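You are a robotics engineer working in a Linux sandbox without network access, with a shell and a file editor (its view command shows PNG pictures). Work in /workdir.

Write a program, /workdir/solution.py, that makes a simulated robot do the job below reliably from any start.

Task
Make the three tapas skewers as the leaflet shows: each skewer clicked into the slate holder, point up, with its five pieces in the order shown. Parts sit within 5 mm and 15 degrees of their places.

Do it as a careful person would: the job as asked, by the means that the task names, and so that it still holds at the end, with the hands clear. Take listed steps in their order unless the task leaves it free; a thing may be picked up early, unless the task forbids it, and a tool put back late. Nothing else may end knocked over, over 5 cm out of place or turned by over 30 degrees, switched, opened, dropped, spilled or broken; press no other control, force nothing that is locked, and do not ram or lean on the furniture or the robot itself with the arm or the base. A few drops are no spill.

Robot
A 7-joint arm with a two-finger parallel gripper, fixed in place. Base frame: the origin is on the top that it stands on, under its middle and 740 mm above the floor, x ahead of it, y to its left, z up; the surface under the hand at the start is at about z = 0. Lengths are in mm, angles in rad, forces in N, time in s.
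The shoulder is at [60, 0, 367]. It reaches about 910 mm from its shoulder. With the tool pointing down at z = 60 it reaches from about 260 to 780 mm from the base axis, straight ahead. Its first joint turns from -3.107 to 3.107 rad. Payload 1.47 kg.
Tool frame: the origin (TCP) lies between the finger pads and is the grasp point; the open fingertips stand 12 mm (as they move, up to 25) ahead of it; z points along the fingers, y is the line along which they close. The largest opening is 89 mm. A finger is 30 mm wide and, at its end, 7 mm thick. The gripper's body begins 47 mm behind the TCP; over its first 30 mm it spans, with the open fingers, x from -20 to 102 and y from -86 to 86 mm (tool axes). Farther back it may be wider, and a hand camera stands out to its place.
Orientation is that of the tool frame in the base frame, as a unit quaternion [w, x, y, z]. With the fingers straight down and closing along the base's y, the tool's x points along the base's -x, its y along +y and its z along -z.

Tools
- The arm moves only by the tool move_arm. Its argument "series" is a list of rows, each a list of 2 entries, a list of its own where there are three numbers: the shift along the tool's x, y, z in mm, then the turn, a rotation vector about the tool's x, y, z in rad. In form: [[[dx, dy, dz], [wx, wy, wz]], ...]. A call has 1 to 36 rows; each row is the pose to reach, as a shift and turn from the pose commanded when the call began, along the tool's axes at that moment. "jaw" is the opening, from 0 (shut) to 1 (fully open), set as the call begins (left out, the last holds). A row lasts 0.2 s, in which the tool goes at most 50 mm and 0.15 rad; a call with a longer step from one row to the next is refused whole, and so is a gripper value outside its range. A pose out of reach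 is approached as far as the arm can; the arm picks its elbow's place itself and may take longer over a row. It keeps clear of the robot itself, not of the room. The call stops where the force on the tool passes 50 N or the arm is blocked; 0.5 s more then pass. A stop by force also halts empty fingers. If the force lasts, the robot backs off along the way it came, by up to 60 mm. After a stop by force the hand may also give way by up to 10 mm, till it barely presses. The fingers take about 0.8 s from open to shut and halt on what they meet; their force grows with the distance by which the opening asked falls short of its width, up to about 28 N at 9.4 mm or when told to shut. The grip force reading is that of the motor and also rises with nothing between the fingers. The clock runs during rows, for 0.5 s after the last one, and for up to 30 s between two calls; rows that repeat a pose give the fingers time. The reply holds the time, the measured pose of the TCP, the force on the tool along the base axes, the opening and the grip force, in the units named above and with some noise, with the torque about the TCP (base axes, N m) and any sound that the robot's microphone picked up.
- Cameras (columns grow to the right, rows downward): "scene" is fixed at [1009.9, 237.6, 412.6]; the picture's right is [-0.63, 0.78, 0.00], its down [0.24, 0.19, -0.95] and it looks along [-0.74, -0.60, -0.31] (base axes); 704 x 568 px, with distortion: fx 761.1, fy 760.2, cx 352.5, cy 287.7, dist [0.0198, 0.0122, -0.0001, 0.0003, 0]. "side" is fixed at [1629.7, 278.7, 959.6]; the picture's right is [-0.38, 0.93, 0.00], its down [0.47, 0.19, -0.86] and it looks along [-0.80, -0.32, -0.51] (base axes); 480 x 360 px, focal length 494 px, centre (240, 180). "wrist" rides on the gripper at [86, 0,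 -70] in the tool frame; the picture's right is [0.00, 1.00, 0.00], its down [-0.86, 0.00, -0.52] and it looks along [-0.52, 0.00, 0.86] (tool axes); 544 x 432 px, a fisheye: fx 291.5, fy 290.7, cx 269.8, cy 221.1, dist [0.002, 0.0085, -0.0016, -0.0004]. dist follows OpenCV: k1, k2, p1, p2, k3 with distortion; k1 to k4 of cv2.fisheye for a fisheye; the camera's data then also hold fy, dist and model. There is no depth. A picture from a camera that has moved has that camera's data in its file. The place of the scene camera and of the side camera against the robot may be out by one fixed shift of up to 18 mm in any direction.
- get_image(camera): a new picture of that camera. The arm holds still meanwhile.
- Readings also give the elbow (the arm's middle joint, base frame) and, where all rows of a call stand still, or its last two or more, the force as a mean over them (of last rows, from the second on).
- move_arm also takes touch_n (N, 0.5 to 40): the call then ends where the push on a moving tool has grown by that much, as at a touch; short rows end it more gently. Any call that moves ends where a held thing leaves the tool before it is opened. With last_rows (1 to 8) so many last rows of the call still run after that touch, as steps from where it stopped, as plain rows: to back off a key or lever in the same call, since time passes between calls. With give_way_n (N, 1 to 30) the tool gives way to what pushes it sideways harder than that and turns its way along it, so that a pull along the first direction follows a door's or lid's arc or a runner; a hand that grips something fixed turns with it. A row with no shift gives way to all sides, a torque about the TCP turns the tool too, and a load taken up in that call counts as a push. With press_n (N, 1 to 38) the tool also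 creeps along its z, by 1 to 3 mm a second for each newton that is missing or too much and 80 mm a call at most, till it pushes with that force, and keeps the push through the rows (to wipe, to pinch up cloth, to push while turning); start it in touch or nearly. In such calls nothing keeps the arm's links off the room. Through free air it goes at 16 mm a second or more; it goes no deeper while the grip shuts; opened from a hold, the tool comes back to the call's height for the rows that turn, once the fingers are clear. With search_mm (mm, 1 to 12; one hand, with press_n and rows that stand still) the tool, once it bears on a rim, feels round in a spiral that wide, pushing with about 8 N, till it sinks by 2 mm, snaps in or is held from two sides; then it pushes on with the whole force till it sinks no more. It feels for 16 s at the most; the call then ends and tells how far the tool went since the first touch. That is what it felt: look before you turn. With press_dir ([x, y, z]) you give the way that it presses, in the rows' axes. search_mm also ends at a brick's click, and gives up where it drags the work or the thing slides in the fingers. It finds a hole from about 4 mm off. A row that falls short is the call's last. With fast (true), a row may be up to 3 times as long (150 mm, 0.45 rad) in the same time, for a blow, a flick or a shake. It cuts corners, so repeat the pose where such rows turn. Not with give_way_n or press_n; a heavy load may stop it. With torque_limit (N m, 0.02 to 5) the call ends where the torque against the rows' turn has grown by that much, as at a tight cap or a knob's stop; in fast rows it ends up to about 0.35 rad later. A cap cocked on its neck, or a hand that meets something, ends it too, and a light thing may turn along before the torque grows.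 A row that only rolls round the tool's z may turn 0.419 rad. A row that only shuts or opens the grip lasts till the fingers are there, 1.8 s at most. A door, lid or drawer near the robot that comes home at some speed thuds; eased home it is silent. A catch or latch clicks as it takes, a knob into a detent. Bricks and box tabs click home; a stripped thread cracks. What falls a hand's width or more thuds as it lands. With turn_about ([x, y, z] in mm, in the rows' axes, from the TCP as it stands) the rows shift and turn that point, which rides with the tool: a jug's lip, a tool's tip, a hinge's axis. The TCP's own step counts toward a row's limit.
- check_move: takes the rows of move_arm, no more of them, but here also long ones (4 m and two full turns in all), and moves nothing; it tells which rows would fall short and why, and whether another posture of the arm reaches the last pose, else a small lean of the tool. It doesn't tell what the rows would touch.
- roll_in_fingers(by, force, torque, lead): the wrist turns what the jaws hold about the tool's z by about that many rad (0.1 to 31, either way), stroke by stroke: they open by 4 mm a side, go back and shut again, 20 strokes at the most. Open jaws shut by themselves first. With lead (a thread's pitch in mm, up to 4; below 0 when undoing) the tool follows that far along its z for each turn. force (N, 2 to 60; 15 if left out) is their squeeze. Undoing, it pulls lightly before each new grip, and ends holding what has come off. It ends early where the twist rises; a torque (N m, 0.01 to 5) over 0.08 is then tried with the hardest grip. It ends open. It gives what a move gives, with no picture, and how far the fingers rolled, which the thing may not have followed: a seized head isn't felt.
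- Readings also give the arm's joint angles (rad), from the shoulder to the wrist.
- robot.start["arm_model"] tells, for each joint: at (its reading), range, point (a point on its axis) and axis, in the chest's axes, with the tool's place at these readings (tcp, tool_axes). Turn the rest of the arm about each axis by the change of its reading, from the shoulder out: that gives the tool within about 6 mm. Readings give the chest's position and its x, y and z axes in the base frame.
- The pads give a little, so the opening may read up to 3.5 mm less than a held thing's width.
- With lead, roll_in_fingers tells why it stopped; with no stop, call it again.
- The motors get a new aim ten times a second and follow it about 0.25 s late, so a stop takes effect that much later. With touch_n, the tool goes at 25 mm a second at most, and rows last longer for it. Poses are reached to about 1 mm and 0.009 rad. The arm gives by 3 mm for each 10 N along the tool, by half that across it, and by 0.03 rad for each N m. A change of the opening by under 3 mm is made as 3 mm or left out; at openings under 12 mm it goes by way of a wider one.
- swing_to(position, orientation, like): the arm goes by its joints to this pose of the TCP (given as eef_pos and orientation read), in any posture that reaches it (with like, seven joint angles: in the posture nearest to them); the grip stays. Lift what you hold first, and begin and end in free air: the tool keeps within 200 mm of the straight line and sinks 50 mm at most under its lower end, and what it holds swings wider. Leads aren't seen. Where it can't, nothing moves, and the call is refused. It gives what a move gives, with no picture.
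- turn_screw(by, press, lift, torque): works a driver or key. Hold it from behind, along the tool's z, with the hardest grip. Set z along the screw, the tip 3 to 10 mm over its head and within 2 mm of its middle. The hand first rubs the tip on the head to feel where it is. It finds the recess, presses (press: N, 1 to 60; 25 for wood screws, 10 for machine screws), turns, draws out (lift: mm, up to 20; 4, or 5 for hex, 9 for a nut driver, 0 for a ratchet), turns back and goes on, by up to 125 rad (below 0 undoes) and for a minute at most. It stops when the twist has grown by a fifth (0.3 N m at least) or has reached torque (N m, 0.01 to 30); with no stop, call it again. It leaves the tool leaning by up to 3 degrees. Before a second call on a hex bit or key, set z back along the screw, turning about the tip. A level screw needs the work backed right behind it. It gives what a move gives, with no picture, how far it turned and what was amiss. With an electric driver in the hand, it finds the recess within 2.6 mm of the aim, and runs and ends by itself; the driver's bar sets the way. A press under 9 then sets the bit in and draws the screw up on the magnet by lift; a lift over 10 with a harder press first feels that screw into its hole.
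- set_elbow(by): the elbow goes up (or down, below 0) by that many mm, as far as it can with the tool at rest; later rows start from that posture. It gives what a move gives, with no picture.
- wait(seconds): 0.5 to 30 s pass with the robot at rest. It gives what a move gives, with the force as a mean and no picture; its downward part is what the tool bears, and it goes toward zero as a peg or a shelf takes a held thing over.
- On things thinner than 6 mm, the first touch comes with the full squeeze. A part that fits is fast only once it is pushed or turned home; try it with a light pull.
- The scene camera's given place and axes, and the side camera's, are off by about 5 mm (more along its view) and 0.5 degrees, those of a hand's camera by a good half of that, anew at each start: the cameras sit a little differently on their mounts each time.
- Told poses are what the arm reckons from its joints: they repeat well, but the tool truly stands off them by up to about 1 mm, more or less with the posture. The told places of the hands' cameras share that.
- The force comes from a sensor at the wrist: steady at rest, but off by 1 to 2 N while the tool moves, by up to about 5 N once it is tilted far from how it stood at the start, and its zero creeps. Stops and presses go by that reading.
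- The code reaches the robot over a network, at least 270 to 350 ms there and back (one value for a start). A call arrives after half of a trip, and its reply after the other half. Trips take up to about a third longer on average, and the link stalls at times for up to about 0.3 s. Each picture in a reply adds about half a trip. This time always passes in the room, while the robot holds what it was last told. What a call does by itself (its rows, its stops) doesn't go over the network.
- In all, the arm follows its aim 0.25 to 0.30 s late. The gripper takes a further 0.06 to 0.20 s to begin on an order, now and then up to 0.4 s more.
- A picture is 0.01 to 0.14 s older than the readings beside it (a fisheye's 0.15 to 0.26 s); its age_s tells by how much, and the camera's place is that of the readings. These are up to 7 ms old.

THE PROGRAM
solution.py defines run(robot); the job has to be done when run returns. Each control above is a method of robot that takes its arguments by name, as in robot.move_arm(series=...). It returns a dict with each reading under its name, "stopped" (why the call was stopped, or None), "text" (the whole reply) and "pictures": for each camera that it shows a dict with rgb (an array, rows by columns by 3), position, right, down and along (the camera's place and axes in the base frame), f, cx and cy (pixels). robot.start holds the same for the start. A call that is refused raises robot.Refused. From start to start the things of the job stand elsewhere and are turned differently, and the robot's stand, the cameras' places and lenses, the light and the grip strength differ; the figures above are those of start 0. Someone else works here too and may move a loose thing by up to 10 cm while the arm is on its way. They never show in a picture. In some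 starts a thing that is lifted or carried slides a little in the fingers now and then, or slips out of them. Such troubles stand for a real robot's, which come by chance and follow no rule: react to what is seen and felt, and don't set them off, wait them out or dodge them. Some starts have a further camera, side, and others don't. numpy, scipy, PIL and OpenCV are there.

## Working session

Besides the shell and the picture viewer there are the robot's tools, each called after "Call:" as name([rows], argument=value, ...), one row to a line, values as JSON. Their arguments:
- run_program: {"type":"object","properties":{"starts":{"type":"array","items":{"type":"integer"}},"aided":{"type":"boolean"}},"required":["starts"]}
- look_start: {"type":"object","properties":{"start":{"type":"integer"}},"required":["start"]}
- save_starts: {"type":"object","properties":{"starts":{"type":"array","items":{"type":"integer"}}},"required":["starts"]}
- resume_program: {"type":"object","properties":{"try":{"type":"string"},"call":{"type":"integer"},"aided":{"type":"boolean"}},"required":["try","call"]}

Start 0 reads:
time_s: 0.0
eef_pos: [419.2, -22.6, 325.0]
orientation: [0.0, 0.0, 1.0, 0.001]
wrist_force: [0.0, 0.0, 0.0]
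wrist_torque: [0.0, 0.0, 0.0]
opening: 88.9
grasp_force: 0.0
joint angles: [1.143, -0.759, -0.991, 2.37, -0.637, 1.311, -2.648]
elbow: [25.0, -183.1, 599.0]
chest position: [0.2, -0.2, 367.0]
chest axes: [[1.0, -0.0004, 0.0], [0.0004, 1.0, 0.0], [0.0, 0.0, 1.0]]
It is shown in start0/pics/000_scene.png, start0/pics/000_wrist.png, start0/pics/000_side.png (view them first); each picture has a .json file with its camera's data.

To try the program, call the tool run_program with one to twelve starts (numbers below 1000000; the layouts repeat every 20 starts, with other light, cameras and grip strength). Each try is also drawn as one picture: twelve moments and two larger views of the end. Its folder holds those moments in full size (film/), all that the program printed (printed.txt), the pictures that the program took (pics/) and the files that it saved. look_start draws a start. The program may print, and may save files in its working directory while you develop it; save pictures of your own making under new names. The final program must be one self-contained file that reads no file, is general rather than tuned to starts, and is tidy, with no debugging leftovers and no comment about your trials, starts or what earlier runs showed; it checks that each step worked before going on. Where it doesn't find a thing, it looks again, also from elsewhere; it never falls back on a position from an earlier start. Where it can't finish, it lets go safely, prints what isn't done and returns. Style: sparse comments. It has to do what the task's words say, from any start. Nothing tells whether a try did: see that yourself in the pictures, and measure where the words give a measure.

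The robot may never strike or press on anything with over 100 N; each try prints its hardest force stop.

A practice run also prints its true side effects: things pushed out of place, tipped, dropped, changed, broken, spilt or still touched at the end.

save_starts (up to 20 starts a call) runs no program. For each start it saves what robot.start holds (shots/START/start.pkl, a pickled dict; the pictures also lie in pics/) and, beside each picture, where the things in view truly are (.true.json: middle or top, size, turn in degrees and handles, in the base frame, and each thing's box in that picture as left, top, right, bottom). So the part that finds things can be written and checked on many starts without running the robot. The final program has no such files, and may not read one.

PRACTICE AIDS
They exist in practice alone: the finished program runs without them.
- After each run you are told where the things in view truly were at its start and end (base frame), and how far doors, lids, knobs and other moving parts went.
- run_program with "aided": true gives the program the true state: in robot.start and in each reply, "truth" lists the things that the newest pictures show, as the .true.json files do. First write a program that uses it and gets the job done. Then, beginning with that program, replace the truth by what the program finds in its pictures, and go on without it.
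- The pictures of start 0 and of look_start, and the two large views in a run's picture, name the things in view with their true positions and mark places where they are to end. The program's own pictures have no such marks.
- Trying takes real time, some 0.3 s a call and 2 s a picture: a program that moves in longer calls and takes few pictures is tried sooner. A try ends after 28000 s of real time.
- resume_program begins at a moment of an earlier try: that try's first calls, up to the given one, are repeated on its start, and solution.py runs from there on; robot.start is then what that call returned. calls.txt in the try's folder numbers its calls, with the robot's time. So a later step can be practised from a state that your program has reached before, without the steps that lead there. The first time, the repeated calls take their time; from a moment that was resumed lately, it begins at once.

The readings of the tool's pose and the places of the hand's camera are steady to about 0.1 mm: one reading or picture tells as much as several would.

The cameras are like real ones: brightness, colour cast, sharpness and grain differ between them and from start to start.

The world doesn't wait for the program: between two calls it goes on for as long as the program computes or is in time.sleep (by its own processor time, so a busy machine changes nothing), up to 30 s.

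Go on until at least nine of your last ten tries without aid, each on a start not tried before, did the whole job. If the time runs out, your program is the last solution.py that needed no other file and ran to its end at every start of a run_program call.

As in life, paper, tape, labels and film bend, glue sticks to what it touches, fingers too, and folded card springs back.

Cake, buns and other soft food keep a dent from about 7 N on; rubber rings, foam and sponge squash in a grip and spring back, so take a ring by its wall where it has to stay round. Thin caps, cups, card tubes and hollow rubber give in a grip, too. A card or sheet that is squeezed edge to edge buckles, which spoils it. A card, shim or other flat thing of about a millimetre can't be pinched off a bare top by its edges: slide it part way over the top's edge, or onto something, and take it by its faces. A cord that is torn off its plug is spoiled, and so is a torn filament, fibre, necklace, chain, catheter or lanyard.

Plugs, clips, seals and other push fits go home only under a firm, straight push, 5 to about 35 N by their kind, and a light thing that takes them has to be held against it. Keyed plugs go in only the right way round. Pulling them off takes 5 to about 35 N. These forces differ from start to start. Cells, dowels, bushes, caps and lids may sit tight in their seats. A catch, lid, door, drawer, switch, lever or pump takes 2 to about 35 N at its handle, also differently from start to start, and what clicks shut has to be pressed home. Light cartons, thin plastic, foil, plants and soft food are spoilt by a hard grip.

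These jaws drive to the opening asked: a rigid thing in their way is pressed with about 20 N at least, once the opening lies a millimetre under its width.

```bash
cd /workdir; ls -laR . | head -50; cat start0/pics/*.json; nproc; free -g; python3 -c "import cv2, numpy, scipy; print(cv2.__version__, numpy.__version__, scipy.__version__)"; pip list 2>/dev/null
```

```text
.:
total 16
drwxr-xr-x  4 agent agent 4096 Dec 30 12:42 .
drwxr-xr-x 22 root  root  4096 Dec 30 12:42 ..
drwxr-xr-x  2 agent agent 4096 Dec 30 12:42 pics
drwxr-xr-x  3 agent agent 4096 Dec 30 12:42 start0

./pics:
total 8
drwxr-xr-x 2 agent agent 4096 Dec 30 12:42 .
drwxr-xr-x 4 agent agent 4096 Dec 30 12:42 ..

./start0:
total 12
drwxr-xr-x 3 agent agent 4096 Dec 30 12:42 .
drwxr-xr-x 4 agent agent 4096 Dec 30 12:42 ..
drwxr-xr-x 2 agent agent 4096 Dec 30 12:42 pics

./start0/pics:
total 1140
drwxr-xr-x 2 agent agent   4096 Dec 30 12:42 .
drwxr-xr-x 3 agent agent   4096 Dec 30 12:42 ..
-rw-r--r-- 1 agent agent    273 Jan  1  1970 000_scene.json
-rw-r--r-- 1 agent agent 540058 Jan  1  1970 000_scene.png
-rw-r--r-- 1 agent agent    194 Jan  1  1970 000_side.json
-rw-r--r-- 1 agent agent 266515 Jan  1  1970 000_side.png
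-rw-r--r-- 1 agent agent    266 Jan  1  1970 000_wrist.json
-rw-r--r-- 1 agent agent 333506 Jan  1  1970 000_wrist.png
{"position": [1009.9, 237.6, 412.6], "right": [-0.6273, 0.7788, 0.0], "down": [0.2397, 0.1931, -0.9515], "along": [-0.741, -0.5969, -0.3077], "f": 761.1, "cx": 352.5, "cy": 287.7, "fy": 760.2, "dist": [0.0198, 0.0122, -0.0001, 0.0003, 0], "model": "radial", "age_s": 0.096}{"position": [1629.7, 278.7, 959.6], "right": [-0.375, 0.927, 0.0], "down": [0.4716, 0.1908, -0.8609], "along": [-0.7981, -0.3228, -0.5087], "f": 494.5, "cx": 240.0, "cy": 180.0, "age_s": 0.079}{"position": [332.9, -22.8, 395.1], "right": [0.0004, 1.0, 0.0013], "down": [0.8556, -0.001, 0.5177], "along": [0.5177, 0.001, -0.8556], "f": 291.5, "cx": 269.8, "cy": 221.1, "fy": 290.7, "dist": [0.002, 0.0085, -0.0016, -0.0004], "model": "fisheye", "age_s": 0.221}2
               total        used        free      shared  buff/cache   available
Mem:               3           0           3           0           0           3
Swap:              0           0           0
4.12.0 2.3.5 1.16.1
```

View /workdir/start0/pics/000_scene.png

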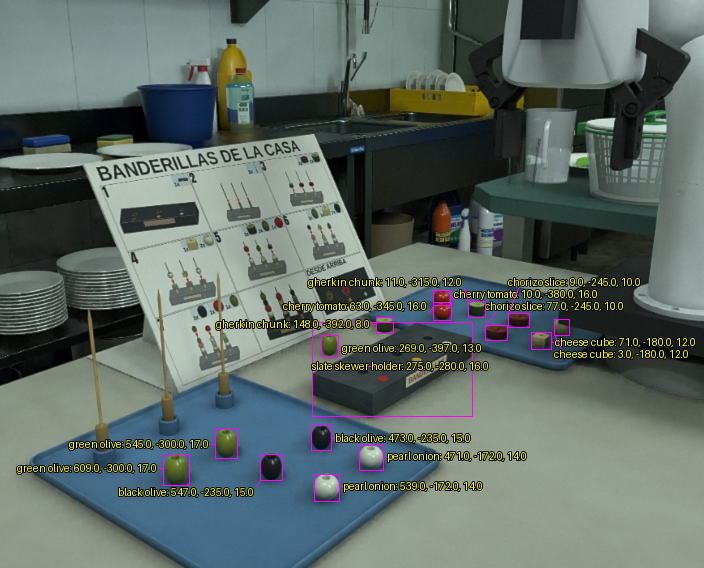

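View /workdir/start0/pics/000_wrist.png

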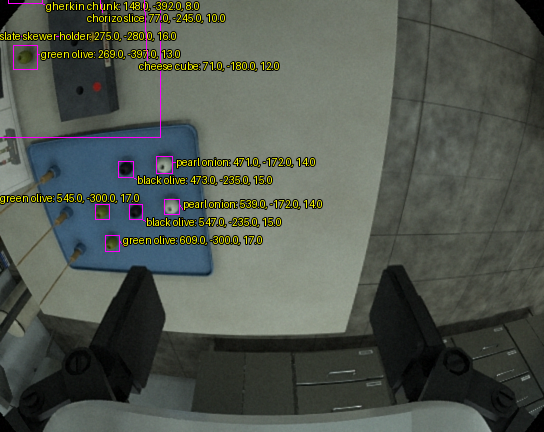

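View /workdir/start0/pics/000_side.png

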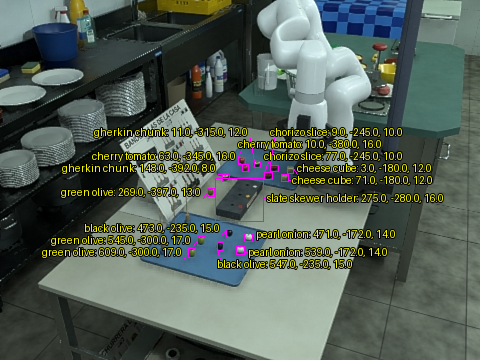

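Call:
save_starts(starts=[0,1,2,3,4,5,6,7,8,9,10,11,12,13,14,15,16,17,18,19])

```text
shots/0: start.pkl, pics/000_scene.true.json, pics/000_wrist.true.json, pics/000_side.true.json
shots/1: start.pkl, pics/000_scene.true.json, pics/000_wrist.true.json, pics/000_side.true.json
shots/2: start.pkl, pics/000_scene.true.json, pics/000_wrist.true.json, pics/000_side.true.json
shots/3: start.pkl, pics/000_scene.true.json, pics/000_wrist.true.json, pics/000_side.true.json
shots/4: start.pkl, pics/000_scene.true.json, pics/000_wrist.true.json, pics/000_side.true.json
shots/5: start.pkl, pics/000_scene.true.json, pics/000_wrist.true.json, pics/000_side.true.json
shots/6: start.pkl, pics/000_scene.true.json, pics/000_wrist.true.json, pics/000_side.true.json
shots/7: start.pkl, pics/000_scene.true.json, pics/000_wrist.true.json, pics/000_side.true.json
shots/8: start.pkl, pics/000_scene.true.json, pics/000_wrist.true.json, pics/000_side.true.json
shots/9: start.pkl, pics/000_scene.true.json, pics/000_wrist.true.json, pics/000_side.true.json
shots/10: start.pkl, pics/000_scene.true.json, pics/000_wrist.true.json, pics/000_side.true.json
shots/11: start.pkl, pics/000_scene.true.json, pics/000_wrist.true.json, pics/000_side.true.json
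shots/12: start.pkl, pics/000_scene.true.json, pics/000_wrist.true.json, pics/000_side.true.json
shots/13: start.pkl, pics/000_scene.true.json, pics/000_wrist.true.json, pics/000_side.true.json
shots/14: start.pkl, pics/000_scene.true.json, pics/000_wrist.true.json, pics/000_side.true.json
shots/15: start.pkl, pics/000_scene.true.json, pics/000_wrist.true.json, pics/000_side.true.json
shots/16: start.pkl, pics/000_scene.true.json, pics/000_wrist.true.json, pics/000_side.true.json
shots/17: start.pkl, pics/000_scene.true.json, pics/000_wrist.true.json, pics/000_side.true.json
shots/18: start.pkl, pics/000_scene.true.json, pics/000_wrist.true.json, pics/000_side.true.json
shots/19: start.pkl, pics/000_scene.true.json, pics/000_wrist.true.json, pics/000_side.true.json
```

```bash
cd /workdir; ls -R shots/0; for c in scene wrist side; do cat shots/0/pics/000_$c.true.json; echo; done; python3 -c "
import pickle
d=pickle.load(open('shots/0/start.pkl','rb'))
for k,v in d.items():
    if k!='pictures': print(k,repr(v))
for k,v in d['pictures'].items(): print(k,{a:(b if a!='rgb' else b.shape) for a,b in v.items()})
"
```

```text
shots/0:
pics
start.pkl

shots/0/pics:
000_scene.json
000_scene.png
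000_scene.true.json
000_side.json
000_side.png
000_side.true.json
000_wrist.json
000_wrist.png
000_wrist.true.json
{"time_s": 0.0, "things": [{"name": "slate skewer holder", "centre": [275.0, -280.0, 16.0], "size": [220.0, 90.0, 32.0], "yaw": 180.0, "tilt": 0, "foot_top_z": [0.0, 32.0], "box": [312, 322, 472, 416]}, {"name": "gherkin chunk", "centre": [148.0, -392.0, 8.0], "size": [25.0, 25.0, 16.0], "yaw": 160.0, "tilt": 0, "foot_top_z": [0.0, 16.0], "box": [376, 317, 393, 333]}, {"name": "pearl onion", "centre": [471.0, -172.0, 14.0], "size": [24.0, 24.0, 20.0], "yaw": 180.0, "tilt": 0, "foot_top_z": [4.0, 24.0], "box": [359, 445, 383, 470]}, {"name": "cherry tomato", "centre": [63.0, -345.0, 16.0], "size": [27.0, 27.0, 24.0], "yaw": 139.0, "tilt": 0, "foot_top_z": [4.0, 28.0], "box": [433, 302, 451, 320]}, {"name": "black olive", "centre": [473.0, -235.0, 15.0], "size": [21.0, 21.0, 22.0], "yaw": 180.0, "tilt": 0, "foot_top_z": [4.0, 26.0], "box": [311, 425, 331, 450]}, {"name": "green olive", "centre": [269.0, -397.0, 13.0], "size": [23.0, 23.0, 26.0], "yaw": 99.0, "tilt": 0, "foot_top_z": [0.0, 26.0], "box": [321, 335, 338, 356]}, {"name": "chorizo slice", "centre": [77.0, -245.0, 10.0], "size": [31.0, 31.0, 12.0], "yaw": 180.0, "tilt": 0, "foot_top_z": [4.0, 16.0], "box": [485, 325, 507, 340]}, {"name": "cheese cube", "centre": [71.0, -180.0, 12.0], "size": [20.0, 20.0, 16.0], "yaw": 180.0, "tilt": 0, "foot_top_z": [4.0, 20.0], "box": [531, 332, 551, 349]}, {"name": "green olive", "centre": [545.0, -300.0, 17.0], "size": [23.0, 23.0, 26.0], "yaw": -163.0, "tilt": 0, "foot_top_z": [4.0, 30.0], "box": [215, 428, 237, 458]}, {"name": "cheese cube", "centre": [3.0, -180.0, 12.0], "size": [20.0, 20.0, 16.0], "yaw": -163.0, "tilt": 0, "foot_top_z": [4.0, 20.0], "box": [554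, 319, 569, 335]}, {"name": "cherry tomato", "centre": [10.0, -380.0, 16.0], "size": [27.0, 27.0, 24.0], "yaw": -163.0, "tilt": 0, "foot_top_z": [4.0, 28.0], "box": [433, 290, 450, 305]}, {"name": "chorizo slice", "centre": [9.0, -245.0, 10.0], "size": [31.0, 31.0, 12.0], "yaw": -163.0, "tilt": 0, "foot_top_z": [4.0, 16.0], "box": [508, 313, 529, 327]}, {"name": "pearl onion", "centre": [539.0, -172.0, 14.0], "size": [24.0, 24.0, 20.0], "yaw": -163.0, "tilt": 0, "foot_top_z": [4.0, 24.0], "box": [314, 474, 339, 501]}, {"name": "gherkin chunk", "centre": [11.0, -315.0, 12.0], "size": [25.0, 25.0, 16.0], "yaw": -163.0, "tilt": 0, "foot_top_z": [4.0, 20.0], "box": [468, 301, 485, 317]}, {"name": "green olive", "centre": [609.0, -300.0, 17.0], "size": [23.0, 23.0, 26.0], "yaw": -146.0, "tilt": 0, "foot_top_z": [4.0, 30.0], "box": [163, 454, 189, 485]}, {"name": "black olive", "centre": [547.0, -235.0, 15.0], "size": [21.0, 21.0, 22.0], "yaw": -163.0, "tilt": 0, "foot_top_z": [4.0, 26.0], "box": [260, 454, 282, 480]}]}
{"time_s": 0.0, "things": [{"name": "slate skewer holder", "centre": [275.0, -280.0, 16.0], "size": [220.0, 90.0, 32.0], "yaw": 180.0, "tilt": 0, "foot_top_z": [0.0, 32.0], "box": [-2, -58, 160, 137]}, {"name": "gherkin chunk", "centre": [148.0, -392.0, 8.0], "size": [25.0, 25.0, 16.0], "yaw": 160.0, "tilt": 0, "foot_top_z": [0.0, 16.0], "box": [8, -31, 42, 3]}, {"name": "pearl onion", "centre": [471.0, -172.0, 14.0], "size": [24.0, 24.0, 20.0], "yaw": 180.0, "tilt": 0, "foot_top_z": [4.0, 24.0], "box": [156, 156, 172, 173]}, {"name": "cherry tomato", "centre": [63.0, -345.0, 16.0], "size": [27.0, 27.0, 24.0], "yaw": 139.0, "tilt": 0, "foot_top_z": [4.0, 28.0]}, {"name": "black olive", "centre": [473.0, -235.0, 15.0], "size": [21.0, 21.0, 22.0], "yaw": 180.0, "tilt":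 0, "foot_top_z": [4.0, 26.0], "box": [118, 161, 133, 177]}, {"name": "green olive", "centre": [269.0, -397.0, 13.0], "size": [23.0, 23.0, 26.0], "yaw": 99.0, "tilt": 0, "foot_top_z": [0.0, 26.0], "box": [13, 45, 37, 69]}, {"name": "chorizo slice", "centre": [77.0, -245.0, 10.0], "size": [31.0, 31.0, 12.0], "yaw": 180.0, "tilt": 0, "foot_top_z": [4.0, 16.0], "box": [87, -89, 117, -71]}, {"name": "cheese cube", "centre": [71.0, -180.0, 12.0], "size": [20.0, 20.0, 16.0], "yaw": 180.0, "tilt": 0, "foot_top_z": [4.0, 20.0], "box": [139, -100, 156, -94]}, {"name": "green olive", "centre": [545.0, -300.0, 17.0], "size": [23.0, 23.0, 26.0], "yaw": -163.0, "tilt": 0, "foot_top_z": [4.0, 30.0], "box": [95, 204, 109, 219]}, {"name": "cheese cube", "centre": [3.0, -180.0, 12.0], "size": [20.0, 20.0, 16.0], "yaw": -163.0, "tilt": 0, "foot_top_z": [4.0, 20.0]}, {"name": "cherry tomato", "centre": [10.0, -380.0, 16.0], "size": [27.0, 27.0, 24.0], "yaw": -163.0, "tilt": 0, "foot_top_z": [4.0, 28.0]}, {"name": "chorizo slice", "centre": [9.0, -245.0, 10.0], "size": [31.0, 31.0, 12.0], "yaw": -163.0, "tilt": 0, "foot_top_z": [4.0, 16.0]}, {"name": "pearl onion", "centre": [539.0, -172.0, 14.0], "size": [24.0, 24.0, 20.0], "yaw": -163.0, "tilt": 0, "foot_top_z": [4.0, 24.0], "box": [164, 199, 179, 214]}, {"name": "gherkin chunk", "centre": [11.0, -315.0, 12.0], "size": [25.0, 25.0, 16.0], "yaw": -163.0, "tilt": 0, "foot_top_z": [4.0, 20.0]}, {"name": "green olive", "centre": [609.0, -300.0, 17.0], "size": [23.0, 23.0, 26.0], "yaw": -146.0, "tilt": 0, "foot_top_z": [4.0, 30.0], "box": [105, 235, 119, 251]}, {"name": "black olive", "centre": [547.0, -235.0, 15.0], "size": [21.0, 21.0, 22.0], "yaw": -163.0, "tilt": 0, "foot_top_z": [4.0, 26.0], "box": [129, 204, 142, 219]}]}
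{"time_s": 0.0, "things": [{"name": "slate skewer holder", "centre": [275.0, -280.0, 16.0], "size": [220.0, 90.0, 32.0], "yaw": 180.0, "tilt": 0, "foot_top_z": [0.0, 32.0], "box": [215, 178, 263, 221]}, {"name": "gherkin chunk", "centre": [148.0, -392.0, 8.0], "size": [25.0, 25.0, 16.0], "yaw": 160.0, "tilt": 0, "foot_top_z": [0.0, 16.0], "box": [222, 174, 229, 181]}, {"name": "pearl onion", "centre": [471.0, -172.0, 14.0], "size": [24.0, 24.0, 20.0], "yaw": 180.0, "tilt": 0, "foot_top_z": [4.0, 24.0], "box": [244, 233, 252, 241]}, {"name": "cherry tomato", "centre": [63.0, -345.0, 16.0], "size": [27.0, 27.0, 24.0], "yaw": 139.0, "tilt": 0, "foot_top_z": [4.0, 28.0], "box": [242, 164, 248, 171]}, {"name": "black olive", "centre": [473.0, -235.0, 15.0], "size": [21.0, 21.0, 22.0], "yaw": 180.0, "tilt": 0, "foot_top_z": [4.0, 26.0], "box": [226, 229, 233, 237]}, {"name": "green olive", "centre": [269.0, -397.0, 13.0], "size": [23.0, 23.0, 26.0], "yaw": 99.0, "tilt": 0, "foot_top_z": [0.0, 26.0], "box": [207, 188, 214, 196]}, {"name": "chorizo slice", "centre": [77.0, -245.0, 10.0], "size": [31.0, 31.0, 12.0], "yaw": 180.0, "tilt": 0, "foot_top_z": [4.0, 16.0], "box": [264, 172, 272, 179]}, {"name": "cheese cube", "centre": [71.0, -180.0, 12.0], "size": [20.0, 20.0, 16.0], "yaw": 180.0, "tilt": 0, "foot_top_z": [4.0, 20.0], "box": [281, 174, 288, 181]}, {"name": "green olive", "centre": [545.0, -300.0, 17.0], "size": [23.0, 23.0, 26.0], "yaw": -163.0, "tilt": 0, "foot_top_z": [4.0, 30.0], "box": [197, 236, 205, 245]}, {"name": "cheese cube", "centre": [3.0, -180.0, 12.0], "size": [20.0, 20.0, 16.0], "yaw": -163.0, "tilt": 0, "foot_top_z": [4.0, 20.0], "box": [287, 167, 293, 173]}, {"name": "cherry tomato", "centre": [10.0, -380.0, 16.0], "size": [27.0, 27.0, 24.0], "yaw": -163.0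, "tilt": 0, "foot_top_z": [4.0, 28.0], "box": [238, 157, 245, 164]}, {"name": "chorizo slice", "centre": [9.0, -245.0, 10.0], "size": [31.0, 31.0, 12.0], "yaw": -163.0, "tilt": 0, "foot_top_z": [4.0, 16.0], "box": [270, 165, 278, 171]}, {"name": "pearl onion", "centre": [539.0, -172.0, 14.0], "size": [24.0, 24.0, 20.0], "yaw": -163.0, "tilt": 0, "foot_top_z": [4.0, 24.0], "box": [236, 246, 244, 254]}, {"name": "gherkin chunk", "centre": [11.0, -315.0, 12.0], "size": [25.0, 25.0, 16.0], "yaw": -163.0, "tilt": 0, "foot_top_z": [4.0, 20.0], "box": [254, 161, 260, 167]}, {"name": "green olive", "centre": [609.0, -300.0, 17.0], "size": [23.0, 23.0, 26.0], "yaw": -146.0, "tilt": 0, "foot_top_z": [4.0, 30.0], "box": [188, 248, 195, 257]}, {"name": "black olive", "centre": [547.0, -235.0, 15.0], "size": [21.0, 21.0, 22.0], "yaw": -163.0, "tilt": 0, "foot_top_z": [4.0, 26.0], "box": [217, 242, 223, 250]}]}
stopped None
text 'time_s: 0.0\neef_pos: [419.2, -22.6, 325.0]\norientation: [0.0, 0.0, 1.0, 0.001]\nwrist_force: [0.0, 0.0, 0.0]\nwrist_torque: [0.0, 0.0, 0.0]\nopening: 88.9\ngrasp_force: 0.0\njoint angles: [1.143, -0.759, -0.991, 2.37, -0.637, 1.311, -2.648]\nelbow: [25.0, -183.1, 599.0]\nchest position: [0.2, -0.2, 367.0]\nchest axes: [[1.0, -0.0004, 0.0], [0.0004, 1.0, 0.0], [0.0, 0.0, 1.0]]'
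time_s 0.0
eef_pos [419.2, -22.6, 325.0]
orientation [0.0, 0.0, 1.0, 0.001]
wrist_force [0.0, 0.0, 0.0]
wrist_torque [0.0, 0.0, 0.0]
opening 88.9
grasp_force 0.0
joint angles [1.143, -0.759, -0.991, 2.37, -0.637, 1.311, -2.648]
elbow [25.0, -183.1, 599.0]
chest position [0.2, -0.2, 367.0]
chest axes [[1.0, -0.0004, 0.0], [0.0004, 1.0, 0.0], [0.0, 0.0, 1.0]]
arm_model {'at': [1.14319, -0.75992, -0.99187, 2.36928, -0.63722, 1.31109, -2.64784], 'range': [[-3.05433, 3.05433], [-2.02458, 2.05949], [-3.05433, 3.05433], [-0.05236, 3.15905], [-3.05433, 3.05433], [-1.65806, 3.10669], [-3.05433, 3.05433]], 'point': [[60.0, 0.0, 0.0], [60.0, 0.0, 0.0], [-23.7, -183.6, 212.4], [24.9, -182.9, 232.2], [352.3, -59.0, 204.6], [352.3, -59.0, 204.6], [419.2, -22.8, 107.6]], 'axis': [[0.0, 0.0, 1.0], [-0.9099, 0.4147, 0.0], [-0.2857, -0.6268, 0.7249], [-0.2462, 0.7791, 0.5766], [0.8509, 0.4586, -0.2563], [-0.474, 0.8805, 0.0018], [-0.0005, 0.0018, -1.0]], 'slides': [False, False, False, False, False, False, False], 'tcp': [419.1, -22.5, -42.2], 'tool_axes': [[-1.0, 0.0, 0.0005], [0.0, 1.0, 0.0018], [-0.0005, 0.0018, -1.0]]}
scene {'position': array([1009.9,  237.6,  412.6]), 'right': array([-0.6273,  0.7788,  0.    ]), 'down': array([ 0.2397,  0.1931, -0.9515]), 'along': array([-0.741 , -0.5969, -0.3077]), 'f': 761.1, 'cx': 352.5, 'cy': 287.7, 'fy': 760.2, 'dist': array([ 0.0198,  0.0122, -0.0001,  0.0003,  0.    ]), 'model': 'radial', 'age_s': 0.096, 'rgb': (568, 704, 3)}
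wrist {'position': array([332.9, -22.8, 395.1]), 'right': array([4.0e-04, 1.0e+00, 1.3e-03]), 'down': array([ 0.8556, -0.001 ,  0.5177]), 'along': array([ 0.5177,  0.001 , -0.8556]), 'f': 291.5, 'cx': 269.8, 'cy': 221.1, 'fy': 290.7, 'dist': array([ 0.002 ,  0.0085, -0.0016, -0.0004]), 'model': 'fisheye', 'age_s': 0.221, 'rgb': (432, 544, 3)}
side {'position': array([1629.7,  278.7,  959.6]), 'right': array([-0.375,  0.927,  0.   ]), 'down': array([ 0.4716,  0.1908, -0.8609]), 'along': array([-0.7981, -0.3228, -0.5087]), 'f': 494.5, 'cx': 240.0, 'cy': 180.0, 'age_s': 0.079, 'rgb': (360, 480, 3)}
```

```bash
cd /workdir; mkdir -p tmp; cat > tmp/mont.py <<'E'
import pickle, cv2, numpy as np, json
for g in range(5):
    ims=[]
    for s in range(g*4,g*4+4):
        d=pickle.load(open(f'shots/{s}/start.pkl','rb'))
        im=d['pictures']['scene']['rgb'][:,:,::-1].copy()
        im=cv2.resize(im,(704,568))
        cv2.putText(im,str(s),(10,30),0,1,(0,255,255),2)
        ims.append(im)
    cv2.imwrite(f'tmp/m{g}.png',np.vstack([np.hstack(ims[:2]),np.hstack(ims[2:])]))
for s in range(20):
    d=pickle.load(open(f'shots/{s}/start.pkl','rb'))
    print(s,d['eef_pos'],d['orientation'],d['joint angles'],{k:(v['rgb'].shape,v['position'].round().tolist(),v['f'],v.get('model')) for k,v in d['pictures'].items()})
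    T={}
    for c in ['scene','wrist','side']:
        for t in json.load(open(f'shots/{s}/pics/000_{c}.true.json'))['things']:
            T[(t['name'],tuple(t['centre']))]=t
    print('    ', '; '.join(f"{k[0]} {[int(x) for x in k[1]]} {int(t['yaw'])}" for k,t in sorted(T.items())) if s<4 else [(k, t['yaw']) for k,t in T.items() if 'slate' in k[0]], len(T))
E
python3 tmp/mont.py
```

```text
0 [419.2, -22.6, 325.0] [0.0, 0.0, 1.0, 0.001] [1.143, -0.759, -0.991, 2.37, -0.637, 1.311, -2.648] {'scene': ((568, 704, 3), [1010.0, 238.0, 413.0], 761.1, 'radial'), 'wrist': ((432, 544, 3), [333.0, -23.0, 395.0], 291.5, 'fisheye'), 'side': ((360, 480, 3), [1630.0, 279.0, 960.0], 494.5, None)}
     black olive [473, -235, 15] 180; black olive [547, -235, 15] -163; cheese cube [3, -180, 12] -163; cheese cube [71, -180, 12] 180; cherry tomato [10, -380, 16] -163; cherry tomato [63, -345, 16] 139; chorizo slice [9, -245, 10] -163; chorizo slice [77, -245, 10] 180; gherkin chunk [11, -315, 12] -163; gherkin chunk [148, -392, 8] 160; green olive [269, -397, 13] 99; green olive [545, -300, 17] -163; green olive [609, -300, 17] -146; pearl onion [471, -172, 14] 180; pearl onion [539, -172, 14] -163; slate skewer holder [275, -280, 16] 180 16
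1 [460.3, 46.0, 312.8] [0.0, 0.001, 1.0, 0.0] [1.511, -0.689, -1.187, 2.257, -0.667, 1.264, -2.482] {'scene': ((568, 704, 3), [998.0, 286.0, 344.0], 761.1, 'radial'), 'wrist': ((432, 544, 3), [374.0, 46.0, 383.0], 291.5, 'fisheye'), 'side': ((360, 480, 3), [1186.0, 98.0, 953.0], 494.5, None)}
     black olive [473, -235, 15] 180; black olive [547, -235, 15] -163; cheese cube [3, -180, 12] -163; cheese cube [71, -180, 12] 180; cherry tomato [10, -380, 16] -163; cherry tomato [120, -319, 16] 152; chorizo slice [9, -245, 10] -163; chorizo slice [77, -245, 10] 180; gherkin chunk [11, -315, 12] -163; gherkin chunk [265, -413, 8] 113; green olive [361, -402, 13] 114; green olive [545, -300, 17] -163; green olive [609, -300, 17] -146; pearl onion [471, -172, 14] 180; pearl onion [539, -172, 14] -163; slate skewer holder [275, -280, 16] 180 16
2 [133.8, -408.3, 258.9] [-0.001, 0.0, 1.0, -0.001] [-1.421, -0.093, 0.03, 2.353, 0.002, 0.88, 1.747] {'scene': ((568, 704, 3), [952.0, 318.0, 400.0], 761.1, 'radial'), 'wrist': ((432, 544, 3), [47.0, -408.0, 329.0], 291.5, 'fisheye'), 'side': ((360, 480, 3), [-374.0, 46.0, 616.0], 448.2, None)}
     black olive [473, -235, 15] 180; black olive [547, -235, 15] -163; cheese cube [3, -180, 12] -163; cheese cube [71, -180, 12] 180; cherry tomato [10, -380, 16] -163; cherry tomato [114, -329, 16] 162; chorizo slice [9, -245, 10] -163; chorizo slice [77, -245, 10] 180; gherkin chunk [11, -315, 12] -163; gherkin chunk [221, -401, 8] 180; green olive [430, -359, 17] -88; green olive [545, -300, 17] -163; green olive [609, -300, 17] -146; pearl onion [471, -172, 14] 180; pearl onion [539, -172, 14] -163; slate skewer holder [275, -280, 16] 180 16
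3 [291.1, -336.0, 332.7] [0.0, 0.0, 1.0, 0.0] [-1.077, -0.208, 0.101, 2.244, 0.023, 1.105, 2.154] {'scene': ((568, 704, 3), [1094.0, 106.0, 443.0], 761.1, 'radial'), 'wrist': ((432, 544, 3), [205.0, -336.0, 403.0], 291.5, 'fisheye'), 'side': ((360, 480, 3), [963.0, 370.0, 1028.0], 494.5, None)}
     black olive [523, -285, 15] 180; black olive [597, -285, 15] -163; cheese cube [53, -230, 12] -163; cheese cube [121, -230, 12] 180; cherry tomato [60, -430, 16] -163; cherry tomato [112, -441, 16] -43; chorizo slice [59, -295, 10] -163; chorizo slice [127, -295, 10] 180; gherkin chunk [61, -365, 12] -163; gherkin chunk [147, -370, 12] 112; green olive [429, -458, 13] -2; green olive [595, -350, 17] -163; green olive [659, -350, 17] -146; pearl onion [521, -222, 14] 180; pearl onion [589, -222, 14] -163; slate skewer holder [325, -330, 16] 180 16
4 [318.6, -300.1, 299.0] [0.0, 0.001, 1.0, 0.0] [-0.949, -0.213, 0.087, 2.351, 0.023, 1.002, 2.265] {'scene': ((568, 704, 3), [-471.0, 8.0, 438.0], 730.7, 'radial'), 'wrist': ((432, 544, 3), [233.0, -300.0, 369.0], 291.5, 'fisheye'), 'side': ((360, 480, 3), [777.0, 153.0, 809.0], 494.5, None)}
     [(('slate skewer holder', (275.0, -280.0, 16.0)), 180.0)] 16
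5 [97.4, -417.9, 331.0] [0.0, 0.0, 1.0, 0.0] [-1.581, -0.168, 0.094, 2.21, 0.017, 1.098, 1.644] {'scene': ((568, 704, 3), [1053.0, 115.0, 451.0], 738.0, 'radial'), 'wrist': ((432, 544, 3), [11.0, -418.0, 401.0], 291.5, 'fisheye'), 'side': ((360, 480, 3), [-338.0, 17.0, 683.0], 431.7, None)}
     [(('slate skewer holder', (275.0, -280.0, 16.0)), -180.0)] 16
6 [257.9, -446.8, 355.3] [0.0, 0.0, 1.0, 0.0] [-1.159, 0.045, 0.005, 1.906, 0.0, 1.19, 1.988] {'scene': ((568, 704, 3), [1042.0, 204.0, 351.0], 761.1, 'radial'), 'wrist': ((432, 544, 3), [172.0, -447.0, 426.0], 291.5, 'fisheye'), 'side': ((360, 480, 3), [-248.0, -23.0, 797.0], 460.4, None)}
     [(('slate skewer holder', (275.0, -280.0, 16.0)), 180.0)] 16
7 [452.7, 98.3, 276.7] [0.001, 0.0, 1.0, -0.001] [1.576, -0.508, -1.229, 2.332, -0.553, 1.065, -2.459] {'scene': ((568, 704, 3), [1056.0, 144.0, 440.0], 695.6, 'radial'), 'wrist': ((432, 544, 3), [366.0, 98.0, 347.0], 291.5, 'fisheye'), 'side': ((360, 480, 3), [968.0, 126.0, 1144.0], 494.5, None)}
     [(('slate skewer holder', (275.0, -280.0, 16.0)), 180.0)] 16
8 [382.1, -217.6, 250.2] [0.0, 0.0, 1.0, 0.0] [-0.874, -0.169, 0.276, 2.454, 0.061, 0.852, 2.499] {'scene': ((568, 704, 3), [1104.0, 72.0, 335.0], 708.8, 'radial'), 'wrist': ((432, 544, 3), [296.0, -218.0, 321.0], 291.5, 'fisheye'), 'side': ((360, 480, 3), [-386.0, -5.0, 628.0], 455.4, None)}
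     [(('slate skewer holder', (275.0, -280.0, 16.0)), 180.0)] 16
9 [491.3, -209.4, 274.7] [0.0, 0.0, 1.0, 0.0] [-0.41, 0.089, -0.042, 2.093, 0.005, 0.962, 2.686] {'scene': ((568, 704, 3), [-598.0, -76.0, 365.0], 737.8, 'radial'), 'wrist': ((432, 544, 3), [405.0, -209.0, 345.0], 291.5, 'fisheye'), 'side': ((360, 480, 3), [-553.0, 62.0, 1057.0], 494.5, None)}
     [(('slate skewer holder', (175.0, -330.0, 16.0)), 180.0)] 16
10 [217.4, -330.4, 266.8] [0.0, 0.001, 1.0, -0.001] [-1.215, -0.272, 0.086, 2.506, 0.03, 0.906, 1.993] {'scene': ((568, 704, 3), [946.0, 92.0, 505.0], 741.1, 'radial'), 'wrist': ((432, 544, 3), [131.0, -330.0, 337.0], 291.5, 'fisheye'), 'side': ((360, 480, 3), [-448.0, -28.0, 691.0], 425.5, None)}
     [(('slate skewer holder', (175.0, -280.0, 16.0)), 180.0)] 16
11 [363.8, -356.0, 303.6] [0.0, 0.001, 1.0, 0.0] [-0.869, 0.019, 0.005, 2.089, 0.0, 1.035, 2.278] {'scene': ((568, 704, 3), [1024.0, 131.0, 377.0], 739.1, 'radial'), 'wrist': ((432, 544, 3), [278.0, -356.0, 374.0], 291.5, 'fisheye'), 'side': ((360, 480, 3), [871.0, 184.0, 1150.0], 494.5, None)}
     [(('slate skewer holder', (225.0, -280.0, 16.0)), 180.0)] 16
12 [459.7, -53.5, 274.6] [0.0, 0.0, 1.0, 0.0] [-1.672, -0.915, 1.293, 2.295, 0.902, 1.326, 2.306] {'scene': ((568, 704, 3), [1070.0, 61.0, 474.0], 723.4, 'radial'), 'wrist': ((432, 544, 3), [373.0, -54.0, 345.0], 291.5, 'fisheye'), 'side': ((360, 480, 3), [-162.0, 15.0, 859.0], 410.9, None)}
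     [(('slate skewer holder', (275.0, -280.0, 16.0)), 180.0)] 16
13 [426.4, -30.3, 328.6] [0.0, 0.001, 1.0, -0.001] [1.141, -0.733, -1.007, 2.339, -0.627, 1.307, -2.679] {'scene': ((568, 704, 3), [1087.0, 59.0, 426.0], 715.4, 'radial'), 'wrist': ((432, 544, 3), [340.0, -30.0, 399.0], 291.5, 'fisheye'), 'side': ((360, 480, 3), [18.0, -737.0, 756.0], 387.0, None)}
     [(('slate skewer holder', (275.0, -280.0, 16.0)), 180.0)] 16
14 [266.4, -385.2, 271.7] [0.0, 0.0, 1.0, 0.0] [-1.094, -0.042, 0.016, 2.255, 0.002, 0.929, 2.063] {'scene': ((568, 704, 3), [1036.0, 215.0, 370.0], 761.1, 'radial'), 'wrist': ((432, 544, 3), [180.0, -385.0, 342.0], 291.5, 'fisheye'), 'side': ((360, 480, 3), [734.0, 103.0, 864.0], 455.5, None)}
     [(('slate skewer holder', (275.0, -280.0, 16.0)), 180.0)] 16
15 [453.6, -93.9, 292.2] [0.0, 0.0, 1.0, 0.0] [-1.785, -0.949, 1.251, 2.258, 0.901, 1.398, 2.194] {'scene': ((568, 704, 3), [1077.0, 240.0, 349.0], 761.1, 'radial'), 'wrist': ((432, 544, 3), [367.0, -94.0, 363.0], 291.5, 'fisheye'), 'side': ((360, 480, 3), [-262.0, -64.0, 745.0], 412.9, None)}
     [(('slate skewer holder', (325.0, -280.0, 16.0)), 180.0)] 16
16 [471.5, -236.4, 282.7] [0.0, 0.0, 1.0, -0.001] [-0.84, 0.068, 0.325, 2.098, -0.028, 0.979, 2.642] {'scene': ((568, 704, 3), [-466.0, 86.0, 464.0], 734.1, 'radial'), 'wrist': ((432, 544, 3), [385.0, -237.0, 353.0], 291.5, 'fisheye'), 'side': ((360, 480, 3), [748.0, 179.0, 739.0], 494.5, None)}
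     [(('slate skewer holder', (225.0, -330.0, 16.0)), 180.0)] 16
17 [238.3, -362.2, 339.8] [0.0, 0.001, 1.0, -0.001] [-1.213, -0.229, 0.094, 2.244, 0.023, 1.124, 2.011] {'scene': ((568, 704, 3), [-465.0, -73.0, 314.0], 749.3, 'radial'), 'wrist': ((432, 544, 3), [152.0, -362.0, 410.0], 291.5, 'fisheye'), 'side': ((360, 480, 3), [888.0, 287.0, 651.0], 494.5, None)}
     [(('slate skewer holder', (325.0, -280.0, 16.0)), 180.0)] 16
18 [120.2, -411.8, 310.4] [0.001, 0.001, 1.0, 0.001] [-1.497, -0.157, 0.07, 2.26, 0.014, 1.038, 1.707] {'scene': ((568, 704, 3), [1095.0, 81.0, 366.0], 715.0, 'radial'), 'wrist': ((432, 544, 3), [34.0, -412.0, 381.0], 291.5, 'fisheye'), 'side': ((360, 480, 3), [790.0, -13.0, 864.0], 422.5, None)}
     [(('slate skewer holder', (275.0, -280.0, 16.0)), 180.0)] 16
19 [462.4, 11.6, 278.5] [0.0, 0.001, 1.0, 0.0] [1.389, -0.569, -1.239, 2.328, -0.607, 1.103, -2.63] {'scene': ((568, 704, 3), [1040.0, 119.0, 484.0], 747.5, 'radial'), 'wrist': ((432, 544, 3), [376.0, 12.0, 349.0], 291.5, 'fisheye'), 'side': ((360, 480, 3), [-418.0, -46.0, 585.0], 444.4, None)}
     [(('slate skewer holder', (275.0, -280.0, 16.0)), 180.0)] 16
```

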